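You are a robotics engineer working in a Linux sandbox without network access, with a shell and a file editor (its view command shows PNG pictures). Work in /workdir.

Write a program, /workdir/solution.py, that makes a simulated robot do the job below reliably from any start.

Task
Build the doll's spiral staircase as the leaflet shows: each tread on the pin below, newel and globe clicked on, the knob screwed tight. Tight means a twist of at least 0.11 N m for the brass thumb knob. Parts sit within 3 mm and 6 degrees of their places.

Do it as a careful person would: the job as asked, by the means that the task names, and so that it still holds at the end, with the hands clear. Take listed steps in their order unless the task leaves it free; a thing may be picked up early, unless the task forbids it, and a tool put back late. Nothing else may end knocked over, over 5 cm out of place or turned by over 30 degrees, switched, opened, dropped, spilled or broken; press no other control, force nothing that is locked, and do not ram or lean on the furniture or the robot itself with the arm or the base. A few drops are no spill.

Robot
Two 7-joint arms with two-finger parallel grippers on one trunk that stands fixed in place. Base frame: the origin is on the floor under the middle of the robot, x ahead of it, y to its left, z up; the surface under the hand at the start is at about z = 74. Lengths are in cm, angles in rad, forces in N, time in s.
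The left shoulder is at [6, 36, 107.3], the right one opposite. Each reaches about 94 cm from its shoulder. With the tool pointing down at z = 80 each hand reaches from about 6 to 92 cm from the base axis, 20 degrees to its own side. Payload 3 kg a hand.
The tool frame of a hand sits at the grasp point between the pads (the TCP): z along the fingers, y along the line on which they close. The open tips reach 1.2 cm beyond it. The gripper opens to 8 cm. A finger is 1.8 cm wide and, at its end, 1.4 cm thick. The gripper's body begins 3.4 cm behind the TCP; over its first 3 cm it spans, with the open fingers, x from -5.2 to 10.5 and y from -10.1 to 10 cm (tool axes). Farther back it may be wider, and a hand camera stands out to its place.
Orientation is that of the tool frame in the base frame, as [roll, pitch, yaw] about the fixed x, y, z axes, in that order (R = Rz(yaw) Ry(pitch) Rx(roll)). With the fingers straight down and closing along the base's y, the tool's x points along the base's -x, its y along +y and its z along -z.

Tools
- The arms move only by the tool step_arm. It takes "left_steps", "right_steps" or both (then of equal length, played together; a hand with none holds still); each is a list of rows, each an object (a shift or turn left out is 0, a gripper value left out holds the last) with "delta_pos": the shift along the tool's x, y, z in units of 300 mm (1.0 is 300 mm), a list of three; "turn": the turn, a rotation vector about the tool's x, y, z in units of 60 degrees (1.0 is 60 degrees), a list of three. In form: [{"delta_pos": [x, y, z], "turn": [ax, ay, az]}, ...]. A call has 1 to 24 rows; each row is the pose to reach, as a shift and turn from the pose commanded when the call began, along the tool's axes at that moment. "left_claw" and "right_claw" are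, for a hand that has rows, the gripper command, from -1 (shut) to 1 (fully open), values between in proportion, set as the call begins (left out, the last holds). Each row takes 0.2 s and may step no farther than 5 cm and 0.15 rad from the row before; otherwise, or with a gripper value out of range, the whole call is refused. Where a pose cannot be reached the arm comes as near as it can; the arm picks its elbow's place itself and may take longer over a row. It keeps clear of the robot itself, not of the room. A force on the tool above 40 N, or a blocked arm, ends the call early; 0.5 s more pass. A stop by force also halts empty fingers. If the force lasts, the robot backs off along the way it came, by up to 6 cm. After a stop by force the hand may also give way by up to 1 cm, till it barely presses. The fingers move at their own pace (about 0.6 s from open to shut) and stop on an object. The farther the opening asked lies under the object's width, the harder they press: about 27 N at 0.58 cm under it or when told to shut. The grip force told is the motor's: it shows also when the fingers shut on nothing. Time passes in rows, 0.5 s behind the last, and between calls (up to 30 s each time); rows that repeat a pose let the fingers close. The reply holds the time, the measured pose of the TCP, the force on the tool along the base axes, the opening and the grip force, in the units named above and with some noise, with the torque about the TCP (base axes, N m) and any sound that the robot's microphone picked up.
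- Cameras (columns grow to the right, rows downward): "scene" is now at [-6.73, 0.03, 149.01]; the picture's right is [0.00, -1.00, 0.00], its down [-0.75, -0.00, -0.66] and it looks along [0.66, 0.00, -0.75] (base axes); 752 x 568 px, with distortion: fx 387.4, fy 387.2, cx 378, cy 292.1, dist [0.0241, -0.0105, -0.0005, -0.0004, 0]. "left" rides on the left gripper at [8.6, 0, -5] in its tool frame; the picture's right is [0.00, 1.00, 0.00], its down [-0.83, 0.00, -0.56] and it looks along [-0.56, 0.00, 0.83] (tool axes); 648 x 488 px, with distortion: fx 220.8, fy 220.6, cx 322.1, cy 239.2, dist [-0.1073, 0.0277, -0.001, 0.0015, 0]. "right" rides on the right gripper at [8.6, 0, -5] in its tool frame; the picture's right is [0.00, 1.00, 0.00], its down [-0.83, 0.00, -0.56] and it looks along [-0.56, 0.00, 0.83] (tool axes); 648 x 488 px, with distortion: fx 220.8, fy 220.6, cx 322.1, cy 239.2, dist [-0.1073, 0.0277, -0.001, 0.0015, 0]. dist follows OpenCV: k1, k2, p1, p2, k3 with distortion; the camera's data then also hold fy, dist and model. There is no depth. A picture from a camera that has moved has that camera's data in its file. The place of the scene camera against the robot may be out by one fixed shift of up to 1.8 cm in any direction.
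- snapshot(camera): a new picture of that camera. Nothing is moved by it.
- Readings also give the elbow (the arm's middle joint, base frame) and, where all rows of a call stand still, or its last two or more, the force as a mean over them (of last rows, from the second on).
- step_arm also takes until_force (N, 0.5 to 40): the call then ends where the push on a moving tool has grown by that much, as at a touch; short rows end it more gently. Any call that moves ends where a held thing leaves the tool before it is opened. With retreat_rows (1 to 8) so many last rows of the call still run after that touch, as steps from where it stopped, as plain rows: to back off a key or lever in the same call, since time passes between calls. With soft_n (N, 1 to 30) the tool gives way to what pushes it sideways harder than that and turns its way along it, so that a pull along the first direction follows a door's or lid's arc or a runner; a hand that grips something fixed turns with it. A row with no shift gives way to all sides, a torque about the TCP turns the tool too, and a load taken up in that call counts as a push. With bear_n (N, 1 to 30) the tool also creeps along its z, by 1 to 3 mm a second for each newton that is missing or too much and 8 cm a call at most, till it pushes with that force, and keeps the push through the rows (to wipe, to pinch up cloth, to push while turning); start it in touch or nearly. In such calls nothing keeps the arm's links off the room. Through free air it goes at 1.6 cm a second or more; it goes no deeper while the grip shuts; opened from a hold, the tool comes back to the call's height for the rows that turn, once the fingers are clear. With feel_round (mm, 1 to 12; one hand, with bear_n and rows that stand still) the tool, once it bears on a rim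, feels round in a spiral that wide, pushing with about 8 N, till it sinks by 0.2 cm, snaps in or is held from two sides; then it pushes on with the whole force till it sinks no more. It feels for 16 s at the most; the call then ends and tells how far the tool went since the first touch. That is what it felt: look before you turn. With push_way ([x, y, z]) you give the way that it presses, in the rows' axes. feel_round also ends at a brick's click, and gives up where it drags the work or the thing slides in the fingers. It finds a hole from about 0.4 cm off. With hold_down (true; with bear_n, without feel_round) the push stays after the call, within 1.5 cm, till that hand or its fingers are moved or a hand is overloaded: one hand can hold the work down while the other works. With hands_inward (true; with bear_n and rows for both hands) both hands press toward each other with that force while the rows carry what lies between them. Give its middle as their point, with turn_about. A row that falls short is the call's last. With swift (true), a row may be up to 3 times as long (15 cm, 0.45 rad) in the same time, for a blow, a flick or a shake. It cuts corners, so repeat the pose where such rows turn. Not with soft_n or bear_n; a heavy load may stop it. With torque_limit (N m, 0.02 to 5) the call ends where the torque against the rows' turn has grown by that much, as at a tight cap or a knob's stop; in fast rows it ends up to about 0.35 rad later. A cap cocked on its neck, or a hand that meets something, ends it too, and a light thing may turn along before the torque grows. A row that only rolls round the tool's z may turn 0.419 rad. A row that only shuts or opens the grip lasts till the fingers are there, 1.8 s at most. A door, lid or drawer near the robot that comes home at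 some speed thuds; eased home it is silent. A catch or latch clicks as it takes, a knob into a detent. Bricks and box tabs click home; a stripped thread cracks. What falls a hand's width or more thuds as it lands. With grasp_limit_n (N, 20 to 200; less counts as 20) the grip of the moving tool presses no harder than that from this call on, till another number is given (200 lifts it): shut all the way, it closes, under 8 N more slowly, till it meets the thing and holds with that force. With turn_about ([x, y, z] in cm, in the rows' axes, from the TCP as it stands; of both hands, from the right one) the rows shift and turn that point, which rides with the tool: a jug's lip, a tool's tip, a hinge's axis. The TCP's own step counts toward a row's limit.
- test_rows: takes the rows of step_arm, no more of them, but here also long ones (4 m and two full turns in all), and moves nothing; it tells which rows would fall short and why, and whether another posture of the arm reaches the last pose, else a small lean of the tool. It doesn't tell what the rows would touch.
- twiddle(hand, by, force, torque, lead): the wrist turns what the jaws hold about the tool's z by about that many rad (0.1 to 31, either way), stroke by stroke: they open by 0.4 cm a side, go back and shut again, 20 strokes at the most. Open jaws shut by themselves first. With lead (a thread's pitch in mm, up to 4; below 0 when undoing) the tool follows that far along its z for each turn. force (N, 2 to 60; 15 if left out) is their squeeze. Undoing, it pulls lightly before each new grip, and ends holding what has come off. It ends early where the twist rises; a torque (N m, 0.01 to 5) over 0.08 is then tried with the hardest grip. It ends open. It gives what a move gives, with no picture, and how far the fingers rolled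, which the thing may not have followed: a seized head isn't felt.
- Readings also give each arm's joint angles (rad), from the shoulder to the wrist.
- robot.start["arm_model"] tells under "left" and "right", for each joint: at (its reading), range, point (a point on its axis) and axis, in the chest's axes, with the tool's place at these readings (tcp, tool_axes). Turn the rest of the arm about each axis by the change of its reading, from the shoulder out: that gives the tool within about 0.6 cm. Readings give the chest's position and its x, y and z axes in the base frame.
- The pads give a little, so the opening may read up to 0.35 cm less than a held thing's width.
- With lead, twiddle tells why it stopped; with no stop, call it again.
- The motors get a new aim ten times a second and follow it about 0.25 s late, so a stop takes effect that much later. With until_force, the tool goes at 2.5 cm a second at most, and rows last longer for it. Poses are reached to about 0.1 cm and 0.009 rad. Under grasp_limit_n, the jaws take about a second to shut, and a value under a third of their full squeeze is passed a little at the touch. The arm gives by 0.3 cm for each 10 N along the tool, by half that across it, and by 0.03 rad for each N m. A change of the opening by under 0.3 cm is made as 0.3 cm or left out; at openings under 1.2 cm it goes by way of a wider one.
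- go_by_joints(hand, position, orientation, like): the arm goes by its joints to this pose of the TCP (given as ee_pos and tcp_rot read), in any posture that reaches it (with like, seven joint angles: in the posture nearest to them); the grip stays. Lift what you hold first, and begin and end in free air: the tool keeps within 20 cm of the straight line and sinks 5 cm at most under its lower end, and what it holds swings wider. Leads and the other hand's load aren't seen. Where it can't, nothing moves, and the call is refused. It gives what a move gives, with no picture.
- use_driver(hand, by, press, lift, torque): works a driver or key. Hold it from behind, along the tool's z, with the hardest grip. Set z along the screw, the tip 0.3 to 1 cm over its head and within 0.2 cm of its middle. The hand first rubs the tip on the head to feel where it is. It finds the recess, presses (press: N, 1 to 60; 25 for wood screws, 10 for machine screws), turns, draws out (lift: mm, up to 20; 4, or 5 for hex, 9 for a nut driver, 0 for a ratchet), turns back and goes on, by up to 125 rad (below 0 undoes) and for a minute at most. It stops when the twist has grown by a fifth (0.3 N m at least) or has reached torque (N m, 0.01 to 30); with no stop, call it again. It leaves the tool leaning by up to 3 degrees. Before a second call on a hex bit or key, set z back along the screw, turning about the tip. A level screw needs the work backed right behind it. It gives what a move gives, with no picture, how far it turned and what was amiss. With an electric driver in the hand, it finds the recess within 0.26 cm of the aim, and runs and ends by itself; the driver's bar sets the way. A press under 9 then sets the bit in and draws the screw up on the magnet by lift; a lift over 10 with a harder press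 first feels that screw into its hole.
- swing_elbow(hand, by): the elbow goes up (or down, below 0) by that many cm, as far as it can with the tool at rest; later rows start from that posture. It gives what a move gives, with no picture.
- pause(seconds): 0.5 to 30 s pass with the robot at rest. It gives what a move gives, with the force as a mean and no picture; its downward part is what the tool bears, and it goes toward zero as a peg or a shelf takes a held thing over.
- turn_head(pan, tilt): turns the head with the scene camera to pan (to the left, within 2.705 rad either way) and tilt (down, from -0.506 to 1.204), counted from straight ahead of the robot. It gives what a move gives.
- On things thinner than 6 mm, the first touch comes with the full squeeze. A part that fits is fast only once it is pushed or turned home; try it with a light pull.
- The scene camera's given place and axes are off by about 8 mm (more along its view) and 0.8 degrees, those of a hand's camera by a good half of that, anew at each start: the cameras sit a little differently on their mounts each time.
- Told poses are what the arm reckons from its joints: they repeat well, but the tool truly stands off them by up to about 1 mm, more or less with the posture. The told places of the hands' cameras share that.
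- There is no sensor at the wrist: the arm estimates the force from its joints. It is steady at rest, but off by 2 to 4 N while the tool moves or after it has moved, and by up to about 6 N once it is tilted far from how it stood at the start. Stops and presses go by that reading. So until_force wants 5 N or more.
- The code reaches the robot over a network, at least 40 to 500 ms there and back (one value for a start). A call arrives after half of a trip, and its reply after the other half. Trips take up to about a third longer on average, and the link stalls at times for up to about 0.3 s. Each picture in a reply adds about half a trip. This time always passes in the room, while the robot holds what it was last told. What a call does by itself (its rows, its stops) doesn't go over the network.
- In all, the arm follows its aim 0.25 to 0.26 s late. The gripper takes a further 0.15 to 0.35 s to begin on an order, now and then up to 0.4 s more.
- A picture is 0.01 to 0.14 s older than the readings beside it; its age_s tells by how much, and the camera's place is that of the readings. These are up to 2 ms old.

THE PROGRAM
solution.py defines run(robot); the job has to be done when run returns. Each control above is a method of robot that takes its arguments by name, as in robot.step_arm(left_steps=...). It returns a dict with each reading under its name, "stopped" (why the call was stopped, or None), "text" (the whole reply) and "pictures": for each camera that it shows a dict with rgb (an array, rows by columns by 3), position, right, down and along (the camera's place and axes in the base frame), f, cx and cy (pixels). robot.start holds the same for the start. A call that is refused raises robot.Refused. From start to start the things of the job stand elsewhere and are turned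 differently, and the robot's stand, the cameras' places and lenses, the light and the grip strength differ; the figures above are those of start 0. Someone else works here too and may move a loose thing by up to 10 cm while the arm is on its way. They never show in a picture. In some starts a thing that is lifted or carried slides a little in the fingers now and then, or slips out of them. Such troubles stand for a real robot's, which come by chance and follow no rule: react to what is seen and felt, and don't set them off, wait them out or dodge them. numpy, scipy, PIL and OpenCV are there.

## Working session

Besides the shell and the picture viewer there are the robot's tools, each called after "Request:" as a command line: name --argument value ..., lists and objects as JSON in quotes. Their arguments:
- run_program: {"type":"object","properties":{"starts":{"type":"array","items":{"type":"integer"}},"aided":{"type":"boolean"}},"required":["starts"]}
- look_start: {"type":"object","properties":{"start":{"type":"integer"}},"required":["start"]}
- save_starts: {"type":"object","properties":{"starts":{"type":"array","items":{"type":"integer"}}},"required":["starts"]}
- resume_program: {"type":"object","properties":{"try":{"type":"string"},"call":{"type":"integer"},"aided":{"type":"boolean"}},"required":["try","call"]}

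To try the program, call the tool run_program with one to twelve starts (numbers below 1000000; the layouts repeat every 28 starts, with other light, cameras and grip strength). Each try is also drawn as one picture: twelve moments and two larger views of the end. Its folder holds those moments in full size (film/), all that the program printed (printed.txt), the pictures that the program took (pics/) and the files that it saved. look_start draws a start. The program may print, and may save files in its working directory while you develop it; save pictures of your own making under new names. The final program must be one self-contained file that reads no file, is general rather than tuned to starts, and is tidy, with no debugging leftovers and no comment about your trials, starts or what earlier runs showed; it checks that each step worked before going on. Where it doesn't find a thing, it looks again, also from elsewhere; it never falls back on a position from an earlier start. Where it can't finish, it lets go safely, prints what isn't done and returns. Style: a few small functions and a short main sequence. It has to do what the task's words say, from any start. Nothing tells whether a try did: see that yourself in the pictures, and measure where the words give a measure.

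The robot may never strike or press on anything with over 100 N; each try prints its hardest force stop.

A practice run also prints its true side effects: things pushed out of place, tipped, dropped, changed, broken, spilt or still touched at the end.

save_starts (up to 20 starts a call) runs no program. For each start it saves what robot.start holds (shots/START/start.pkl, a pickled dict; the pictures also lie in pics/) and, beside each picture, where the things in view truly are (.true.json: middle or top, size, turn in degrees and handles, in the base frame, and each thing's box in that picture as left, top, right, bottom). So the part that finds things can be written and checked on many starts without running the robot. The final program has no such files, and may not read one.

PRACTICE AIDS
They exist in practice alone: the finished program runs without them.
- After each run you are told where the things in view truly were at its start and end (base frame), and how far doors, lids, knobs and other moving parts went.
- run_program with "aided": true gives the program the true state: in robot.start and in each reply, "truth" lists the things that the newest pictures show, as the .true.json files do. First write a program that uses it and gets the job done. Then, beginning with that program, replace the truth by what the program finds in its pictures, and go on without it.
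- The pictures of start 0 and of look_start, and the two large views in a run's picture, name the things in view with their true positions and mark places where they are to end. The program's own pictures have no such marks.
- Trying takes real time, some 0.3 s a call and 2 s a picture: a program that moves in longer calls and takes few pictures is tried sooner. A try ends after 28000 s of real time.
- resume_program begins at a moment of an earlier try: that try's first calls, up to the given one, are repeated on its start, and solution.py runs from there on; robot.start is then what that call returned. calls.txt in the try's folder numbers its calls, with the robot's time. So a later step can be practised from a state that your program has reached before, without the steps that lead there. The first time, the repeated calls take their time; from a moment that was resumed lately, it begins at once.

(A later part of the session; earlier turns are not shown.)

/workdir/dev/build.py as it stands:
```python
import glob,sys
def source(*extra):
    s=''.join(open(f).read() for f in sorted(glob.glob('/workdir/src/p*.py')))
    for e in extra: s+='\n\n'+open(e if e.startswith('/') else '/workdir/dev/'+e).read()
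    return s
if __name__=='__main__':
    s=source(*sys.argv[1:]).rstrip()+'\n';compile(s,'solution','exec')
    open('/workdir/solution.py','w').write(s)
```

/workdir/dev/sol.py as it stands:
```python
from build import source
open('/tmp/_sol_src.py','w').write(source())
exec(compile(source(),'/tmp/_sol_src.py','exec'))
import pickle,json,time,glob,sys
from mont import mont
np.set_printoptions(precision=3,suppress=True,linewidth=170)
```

```bash
cd /workdir; grep -n -i "knob\|STOCK" runs/032_start73/printed.txt | cut -c1-260 | head -40; cat src/p4_models.py | sed -n 1,122p
```

```text
1:STOCK c44 lacks [] top[54.6, -2.9, 77.6] new[58.8, -8.6, 78.5] tre[69.3, -23.4, 78.7] kno[84.4, 4.8, 76.3] tre[56.5, -24.8, 78.8] tre[78.5, 12.5, 78.7] tre[65.5, 23.7, 78.7] tre[67.4, 7.7, 78.7] col[52.4, -7.0, 74.9]L90 tre[59.4, 10.9, 78.7] tre[78.8, -25.8,
4:PLAN c45 topiary z0.0 STOPOVER knob left waist 35 score 0.07 from [84.4  4.8 75. ] lean 0 (17s)
5:[1] c50 refit knob at [84.4   4.73 75.  ] [ 0.  -0.  -1.8] d [-0.02 -0.06  0.  ] [-0.  -0.  -2.3] q 0.70
6:[2] c52 refit knob at [84.39  4.73 75.01] [ 0.  -0.  -5.5] d [-0.01 -0.01  0.01] [-0.   0.  -3.7] q 0.55
7:[3] c57 hold knob d [-0.23  0.06 -0.09] [ -0.  -11.9  -0. ] q 0.45 w [-0.15, 26.78, 0.6, -6.0, 10.2, 29.8] g 2.38
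9:[4] c63 refit knob at [75.68 19.09 76.86] [-43.3 170.7 129.1] d [0.26 0.14 1.87] [ 31.9 173.5   2.5] q 0.72
205:STOCK c604 lacks [] kno[75.8, 19.1, 76.3] col[52.4, -7.0, 74.9]L89 lan[88.7, -41.1, 78.3]L9
208:STOCK c638 lacks [] col[52.4, -7.0, 74.9]L89 kno[75.8, 19.1, 76.3] lan[88.7, -41.1, 78.3]L10
211:STOCK c672 lacks [] kno[75.8, 19.1, 76.3] col[52.4, -7.0, 74.9]L88 lan[88.7, -41.1, 78.3]L9
214:STOCK c706 lacks [] kno[75.8, 19.1, 76.3] col[52.4, -7.0, 74.9]L88 lan[88.7, -41.1, 78.3]L9
218:STOCK c741 lacks [] kno[75.8, 19.1, 76.3] col[52.4, -7.0, 74.9]L89 lan[88.7, -41.1, 78.3]L10
221:STOCK c775 lacks [] kno[75.8, 19.1, 76.3] col[52.4, -7.0, 74.9]L88 lan[88.7, -41.1, 78.3]L10
225:Not done: the landing could not be put in its place. The knob is not tight; not in place: {'landing': 1, 'knob': 1, 'collar': 1}
# ---------------------------------------------------------------- the parts

# Mean and spread of log(red / green) and log(blue / green) under white light.
COLOURS = {"wood": ((0.28, -0.53), (0.09, 0.14)), "white": ((0.02, -0.09), (0.08, 0.10)),
           "mahogany": ((0.45, -0.22), (0.18, 0.22)), "clay": ((0.47, -0.36), (0.13, 0.16)),
           "leaf": ((-0.32, -0.50), (0.14, 0.22)), "brass": ((0.27, -1.15), (0.14, 0.40)),
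           "yellow": ((0.17, -0.80), (0.09, 0.20)), "shade": ((0.10, -0.20), (0.35, 0.50)),
           "bore": ((0.35, -1.00), (0.40, 0.70))}
HOLES = ("shade", "bore")

RISE, STEP_TURN, HOLE_RADIUS, RAIL_RADIUS = 1.6, 30.0, 5.6, 6.94


def lathe(profile, colour, at=(0, 0, 0)):
    """A convex turned piece from its (radius, height) profile."""
    rings = [polar(radius, np.arange(0, 360, 12 if radius > 0.3 else 36), z) for radius, z in profile]
    return np.concatenate(rings) + at, colour


def ball(radius, z, colour):
    angles = np.radians(np.linspace(-85, 85, 11))
    return lathe(zip(radius * np.cos(angles), z + radius * np.sin(angles)), colour)


def board(corners, colour="wood"):
    return np.array([(x, y, z) for x, y in corners for z in (0.0, 0.5)]), colour


def rail_height(degrees):
    return 5.75 + RISE * degrees / STEP_TURN


def railing(balusters, joints, height):
    """Balusters and the straight lengths of a handrail, by their angles about the hub."""
    pieces = [lathe([(0.17, 0.5), (0.17, height(a) - 0.15)], "white", polar(RAIL_RADIUS, a)) for a in balusters]
    for ends in zip(joints, joints[1:]):
        pieces.append((np.array([polar(RAIL_RADIUS + r, a, height(a) + z) for a in ends
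                                 for r in (-0.15, 0.15) for z in (-0.17, 0.17)]), "mahogany"))
    return pieces


def hub_and_hole():
    return [lathe([(0.23, 0.5)], "shade", (HOLE_RADIUS, 0, 0)),
            lathe([(0.93, 0), (0.93, RISE)], "white"), lathe([(0.37, RISE)], "shade")]


def thinned(points, spacing):
    return points[np.unique(np.floor(points / spacing), axis=0, return_index=True)[1]]


def filled(corners):
    """Points all over a convex piece."""
    corners = thinned(corners, 0.25)
    shares = np.linspace(0, 1, int(np.ptp(corners, axis=0).max() / 0.4) + 2)[:, None, None, None]
    return thinned(np.r_[corners, (shares * corners + (1 - shares) * corners[:, None]).reshape(-1, 3)], 0.55)


class Model:
    """A part as convex pieces, the lower first, with the origin in the middle of its foot."""

    def __init__(self, name, pieces):
        self.name, self.pieces = name, pieces
        self.points = np.concatenate([corners for corners, _ in pieces])
        self.cloud = np.concatenate([filled(corners) for corners, _ in pieces])
        self.middle = (self.points.min(0) + self.points.max(0)) / 2
        self.round = np.linalg.norm(self.middle[:2]) < 0.1
        # Points in the pieces that are thick and low enough to show from afar, by their colour.
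        thick = [(filled(corners), colour) for corners, colour in pieces
                 if np.ptp(corners[:, :2], axis=0).min() > 0.95 and corners[:, 2].min() < 5.5]
        self.bulk = {colour: thinned(np.concatenate([points for points, own in thick if own == colour]), 0.7)
                     for _, colour in thick}


BOSS = polar(HOLE_RADIUS, STEP_TURN)
TREAD = Model("tread", [
    board([(0.88, -0.14), (4.9, -0.71), (6.3, -0.68), (6.32, 1.0), (5.75, 2.9), (5.12, 3.84), (0.74, 0.57)]),
    board([(6.0, 0.96), (7.07, 1.08), (6.39, 3.27), (5.4, 2.6)]),
    *hub_and_hole(),
    lathe([(0.29, 0.5), (0.29, 1.35)], "white", BOSS), lathe([(0.29, 1.35), (0.44, RISE)], "white", BOSS),
    lathe([(0.16, RISE), (0.16, 2.3), (0.06, 2.45)], "brass", BOSS),
    *railing((11, 18, 25), (1.3, 15, 28.7), rail_height)])
LANDING = Model("landing", [
    board([(0.88, -0.14), (4.9, -0.71), (6.3, -0.68), (6.32, 1.0), (5.75, 2.9), (2.55, 6.03), (0.36, 0.86)]),
    board([(6.0, 0.96), (7.07, 1.08), (6.65, 2.6), (5.15, 4.95), (3.82, 6.04), (3.3, 5.0)]),
    *hub_and_hole(),
    *railing(range(11, 54, 7), (1.3, 15, 30, 45, 58.7), lambda a: rail_height(min(a, 30)))])
NEWEL = Model("newel", [
    lathe([(0.7, 0), (0.72, 1.25), (0.55, 1.65)], "white"),
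    lathe([(0.49, 1.65), (0.61, 3.0), (0.61, 4.6), (0.42, 5.6)], "white"),
    lathe([(0.42, 5.6), (0.66, 5.9), (0.68, 6.3)], "white"),
    lathe([(0.22, 6.3), (0.22, 6.8), (0.13, 7.0)], "brass")])
GLOBE = Model("globe", [
    lathe([(0.29, 0)], "bore"),
    lathe([(0.5, 0), (0.77, 0.36), (0.85, 0.79), (0.81, 1.24), (0.54, 1.64), (0.1, 1.82)], "yellow")])
TOPIARY = Model("topiary", [
    lathe([(0.99, 0), (1.19, 1.82)], "clay"), ball(1.18, 3.96, "leaf")])
COLLAR = Model("collar", [
    lathe([(0.86, 0), (0.88, 0.25), (0.64, 1.0)], "mahogany"),
    lathe([(0.64, 1.0), (0.88, 1.85), (0.88, 2.0)], "mahogany"), lathe([(0.38, 2.0)], "shade")])
KNOB = Model("knob", [
    lathe([(0.33, 0)], "bore"),
    lathe([(0.4, 0), (1.2, 0.27), (1.2, 1.38), (0.87, 1.75), (0.3, 2.08)], "brass"),
    lathe([(0.26, 2.08), (0.13, 2.57)], "brass")])
SMALL = (GLOBE, COLLAR, KNOB)

# The base, in the frame of the floor's middle.
ROD_FOOT, NEWEL_FOOT, RING_FOOT = (0.8, 0, 0), (-7.72, 2.6, 0), (7.0, 7.8, 0)
ROD_LENGTH, PIN_LENGTH = 22.25, 0.9
ROD = Model("rod", [lathe([(0.35, 0), (0.35, ROD_LENGTH)], "brass")])
PIN = Model("pin", [lathe([(0.24, 0), (0.24, 0.77), (0.1, 0.92)], "brass")])
RING = Model("ring", [lathe([(1.48, 0), (1.48, 0.37)], "brass")])
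# The dark pads of the fully open gripper, in the tool's frame.
PADS = Model("pads", [(np.array(list(itertools.product((-0.86, 0.86), sides, (-0.635, 0.855)))), "shade")
                      for sides in ((-4.91, -4.01), (4.01, 4.91))])


def rod_tip(length):
    """The top of the rod, as far as it is bare."""
    shank = lathe([(0.35, -length), (0.35, -0.95)], "brass")
    return Model("rod", [shank, lathe([(0.26, -0.95), (0.26, 0)], "brass")])
```

```bash
cd /workdir; python dev/build.py devhooks.py main.py && python -m pyflakes solution.py 2>/dev/null | head; (OMP_NUM_THREADS=1 timeout 500 python dev/kin.py 13 2>&1 | tail -5 | cut -c1-300)
```

```text
                                                                                                                                      ~~~~~^^^^^^^^^^^
  File "/tmp/_sol_src.py", line 1571, in take
    refit(views, thing)
    ~~~~~^^^^^^^^^^^^^^
TypeError: <lambda>() missing 1 required positional argument: 'thing'
```

```bash
cd /workdir; cat dev/kin.py
```

```text
"""kinematic stand-in: python kin.py LAYOUTS"""
import sys;sys.path.insert(0,'/workdir/dev')
from t9 import *
import sol
G=sol.__dict__
rng=np.random.default_rng(0)
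class Fake:
    class Refused(Exception): pass
    def __init__(s,room):
        s.room=room;s.start=room.robot.start;s.t=0;s.swings=0;s.calls=0;s.width=1;s.worst=[];s.tag=''
        s.q={a.hand:a.postures(room.parking(a))[0] for a in room.arms};s.T={a.hand:room.parking(a) for a in room.arms};s.o=dict(left=8,right=8)
    def reply(s,stopped=None,text=''):
        r=dict(stopped=stopped,text=text);s.calls+=1
        for h in HANDS:
            r[h+'_ee_pos']=s.T[h][:3,3];r[h+'_tcp_rot']=Rotation.from_matrix(s.T[h][:3,:3]).as_euler('xyz');r[h+'_joint angles']=s.q[h];r[h+'_grip_width']=s.o[h]
        return r
    def step_arm(s,**k):
        h='left' if 'left_steps' in k else 'right';arm=s.room.arms[HANDS.index(h)]
        if h+'_claw' in k: s.o[h]=s.width if k[h+'_claw']<=-1 else 4*(k[h+'_claw']+1)
        path=[arm.aim@pose(30*np.array(r['delta_pos']),turn(np.pi/3*np.array(r['turn']))) for r in k[h+'_steps']]
        assert len(path)<=24
        for a,b in zip([arm.aim]+path,path):
            d,an=apart(a,b);assert d<=5 and np.radians(an)<=.15,(d,an)
        trail=arm.track(s.q[h],path);s.q[h]=trail[-1];s.T[h]=arm.forward(trail[-1:])[0][0];s.t+=.2*len(path)+.7
        idx=list(range(len(path)))[::-3];links,spare=arm.limbs(trail[idx],np.array(path)[idx])
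        pts=s.room.obstacles(arm,arm.load);lg=np.minimum(s.room.wall_gaps(links),cKDTree(pts).query(links,distance_upper_bound=12)[0]).min()-LINK_RADIUS
        tl=np.minimum(trail-arm.limits[:,0],arm.limits[:,1]-trail)
        if lg<.2 or tl.min()<.04: s.worst.append(f'{s.tag}/{sys._getframe(3).f_code.co_name}/{sys._getframe(4).f_code.co_name} link {lg:.1f} limit j{tl.min(0).argmin()+1} {tl.min():.2f} wound {np.abs(trail[-1]-arm.postures(path[-1])[0]).max():.1f}')
        return s.reply('sank' if 'feel_round' in k else 'pull' if k.get('until_force')==7 else None,'heard: snap' if 'bear_n' in k else '')
    def go_by_joints(s,hand,position,orientation,like):
        arm=s.room.arms[HANDS.index(hand)];T=pose(position,Rotation.from_euler('xyz',orientation).as_matrix());like=np.array(like)
        s.t+=.75+1.35*np.abs(like-s.q[hand]).max();s.swings+=1
        c=arm.forward(np.linspace(s.q[hand],like,20))[0][:,:3,3];sink=c[[0,-1],2].min()-c[:,2].min()
        if sink>3.5: s.worst.append(f'{s.tag} sink {sink:.1f}')
        s.q[hand]=arm.track(like+rng.normal()*.08*np.array([1,0,-arm.side*-1*0-1,0,0,0,0]),[T,T])[-1];s.T[hand]=arm.forward(s.q[hand][None])[0][0]
        return s.reply()
    def twiddle(s,**k):
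        s.worst.append('twiddle '+k['hand']+str(s.q[k['hand']].round(1)));return dict(s.reply('torque asked'),**{'fingers rolled':42})
G['fit']=lambda views,model,guess,*a:(guess,1.)
G['measure_hold']=lambda *a:True
Arm.view=lambda self:None
_take=take
def take2(room,plan):
    room.robot.width=plan.grasp.width;room.robot.tag=plan.thing.model.name[:3]+'%.0f'%((plan.target[2,3]-76.3)/1.6)+show(plan);return _take(room,plan)
G['take']=take2
def feel(arm,target,rise,force=8):
    arm.glide(arm.to_hold(target,rise+.5),.6);arm.glide(arm.to_hold(target),.25)
G['feel_in']=feel;G['start_thread']=feel
G['take_stock']=G['look_again']=lambda room,*a:None
G['refit']=lambda room,views,thing:np.eye(4)
Room.track_floor=lambda self,*a:np.eye(4)
G['print']=lambda *a:OUT.append(f'!!{ROOM[0].robot.tag}: '+str(a[0]))
OUT=[];ROOM=[0]
_reach=Room.reach;CPU=[]
def reach(self,arm,goal):
    t=time.process_time();r=_reach(self,arm,goal);CPU.append(time.process_time()-t)
    if not r: OUT.append(f'noway {self.robot.tag} {sys._getframe(1).f_code.co_name}/{sys._getframe(2).f_code.co_name}')
    if not r and os.environ.get('WHY') and sys._getframe(1).f_code.co_name!='side_look': why(self,arm,goal)
    return r
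def why(room,arm,goal):
    P=arm.postures(goal)[0];e=room.margins(arm,[arm.pose,goal],arm.opening,joints=np.array([arm.joints,P]))
    print(room.robot.tag,arm.hand,'from',arm.pose[:3,3].round(),arm.pose[:3,2].round(1),arm.joints.round(1),'to',goal[:3,3].round(),goal[:3,2].round(1),P.round(1),'ends',np.round(e,1).tolist())
    def leg(q,a,b):
        d,an=apart(a,b);path=line(a,b,np.linspace(0,1,int(d/2.5+an/12)+3)[1:]);tr=arm.track(q,path);g,sp=room.margins(arm,path,arm.opening,joints=tr);return tr[-1],'%.1f/%.1f'%(g.min(),sp.min())
    for k,(a,b) in enumerate(Trip(room,arm,goal).crossings()):
        r,t1=leg(arm.joints,arm.pose,a);p,t2=leg(P,goal,b);x,t3=leg(r,a,b)
        tr=np.linspace(r,p,30);T=arm.forward(tr)[0];c=T[:,:3,3]
        if k//3%2==0: print('   z%.0f'%a[2,3],k%3,'up',t1,'down',t2,'across',t3,'off %.1f'%np.abs(x-p).max(),'swing stray %.0f sink %.0f gap %.1f'%(np.linalg.norm(c-np.linspace(c[0],c[-1],30),axis=1).max(),c[[0,-1],2].min()-c[:,2].min(),room.margins(arm,T,arm.opening,joints=tr)[0].min()),len(Trip(room,arm,goal).swings(r,p)),(p-r).round(1))
Room.reach=reach
if __name__=='__main__':
  for s in map(int,sys.argv[1:]):
    room=ROOM[0]=mkroom(s);t0=time.time();OUT.clear();CPU.clear();f=Fake(room);room.robot=f
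    for a in room.arms: a.robot=f;a.read(f.reply())
    steps=list(places(room));room.finished=[Thing(p.model,p.pose) for p in steps]
    n=len(G['survey'](room,LOOKOUTS));m=len(G['survey'](room,MORE_LOOKOUTS));tags=[]
    for place in steps:
        if not place.loose(): room.things.append(Thing(place.model,place.pose,True));continue
        try: fill(room,place);tags.append(f.tag)
        except Trouble as e:
            OUT.append('FAILED '+str(e))
            for t in place.loose()[:1]: t.pose=place.pose;t.placed=True
            for a in room.arms: a.load=None
    f.tag='tight'
    try: tighten(room);[room.park(a) for a in room.arms]
    except Trouble as e: OUT.append('FAILED '+str(e))
    print(s,room.floor[:2,3],'views',n,m,'moves %.0fs swings %d calls %d cpu %.0f reach %.0f max %.1f'%(f.t,f.swings,f.calls,time.time()-t0,sum(CPU),max(CPU)),' '.join(t[3:] for t in tags))
    for o in list(dict.fromkeys(OUT+f.worst))[:14]: print('    ',o)
    sys.stdout.flush()
```

```bash
cd /workdir; sed -i "s/G\['refit'\]=lambda room,views,thing:np.eye(4)/G['refit']=lambda views,thing:None;G['best_fit']=lambda room,views,model,guesses:(guesses[0],1.)/" dev/kin.py; sed -i "s/G\['feel_in'\]=feel;/G['feel_in']=feel;G['View']=View;/" dev/kin.py; (OMP_NUM_THREADS=1 timeout 550 python dev/kin.py 13 21 2>&1 | tail -25 | cut -c1-300) & (OMP_NUM_THREADS=1 timeout 550 python dev/kin.py 17 24 2>&1 | tail -25 | cut -c1-300); wait
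```

```text
17 [75.4 -8. ] views 18 13 moves 1026s swings 44 calls 424 cpu 44 reach 8 max 0.5 01.4l-30 02.7l0 01.7r45 12.4r55 22.3r55 31.1r45 42.1r55 51.9r55 62.1l65 71.8r55 82.5l45 92.6l30 102.0r-15 112.5r30 121.7r0 141.8r0
     twiddle right[ 0.2  0.8  0.2  1.1 -0.2  1.3 -0.8]
24 [75.4 -3. ] views 18 14 moves 1028s swings 51 calls 427 cpu 69 reach 9 max 0.5 01.6l-30 02.7l0 02.3r55 12.4r55 22.3l55 31.6l55 41.6r55 51.2r55 62.4l65 71.6r55 82.4r45 92.6l30 102.1l0 112.3r15 121.3r0 141.6r0
     twiddle right[ 0.3  0.9  0.4  0.9 -0.3  1.4 -0.7]
13 [75.4 -3. ] views 18 14 moves 1068s swings 55 calls 439 cpu 74 reach 10 max 0.5 01.3l-30 02.7l0 02.4r55 12.4r55 22.4r55 31.6l55 42.1r65 51.1r55 62.2l65 71.8r65 81.9r30 92.4l15 101.9l-15 112.6r30 121.3r0 141.6r0
     twiddle right[ 0.3  0.9  0.3  0.9 -0.2  1.3 -0.8]
21 [75.4 -8. ] views 18 13 moves 963s swings 29 calls 393 cpu 49 reach 7 max 0.5 01.3l-30 02.7l0 02.4r55 12.4r55 22.3r55 31.1r45 42.3r55 51.4r55 62.1l65 71.3r55 82.5l45 92.6l30 102.3r0 112.5r30 121.7r0 141.9r0
     twiddle right[ 0.2  0.8  0.4  1.1 -0.3  1.3 -0.7]
```

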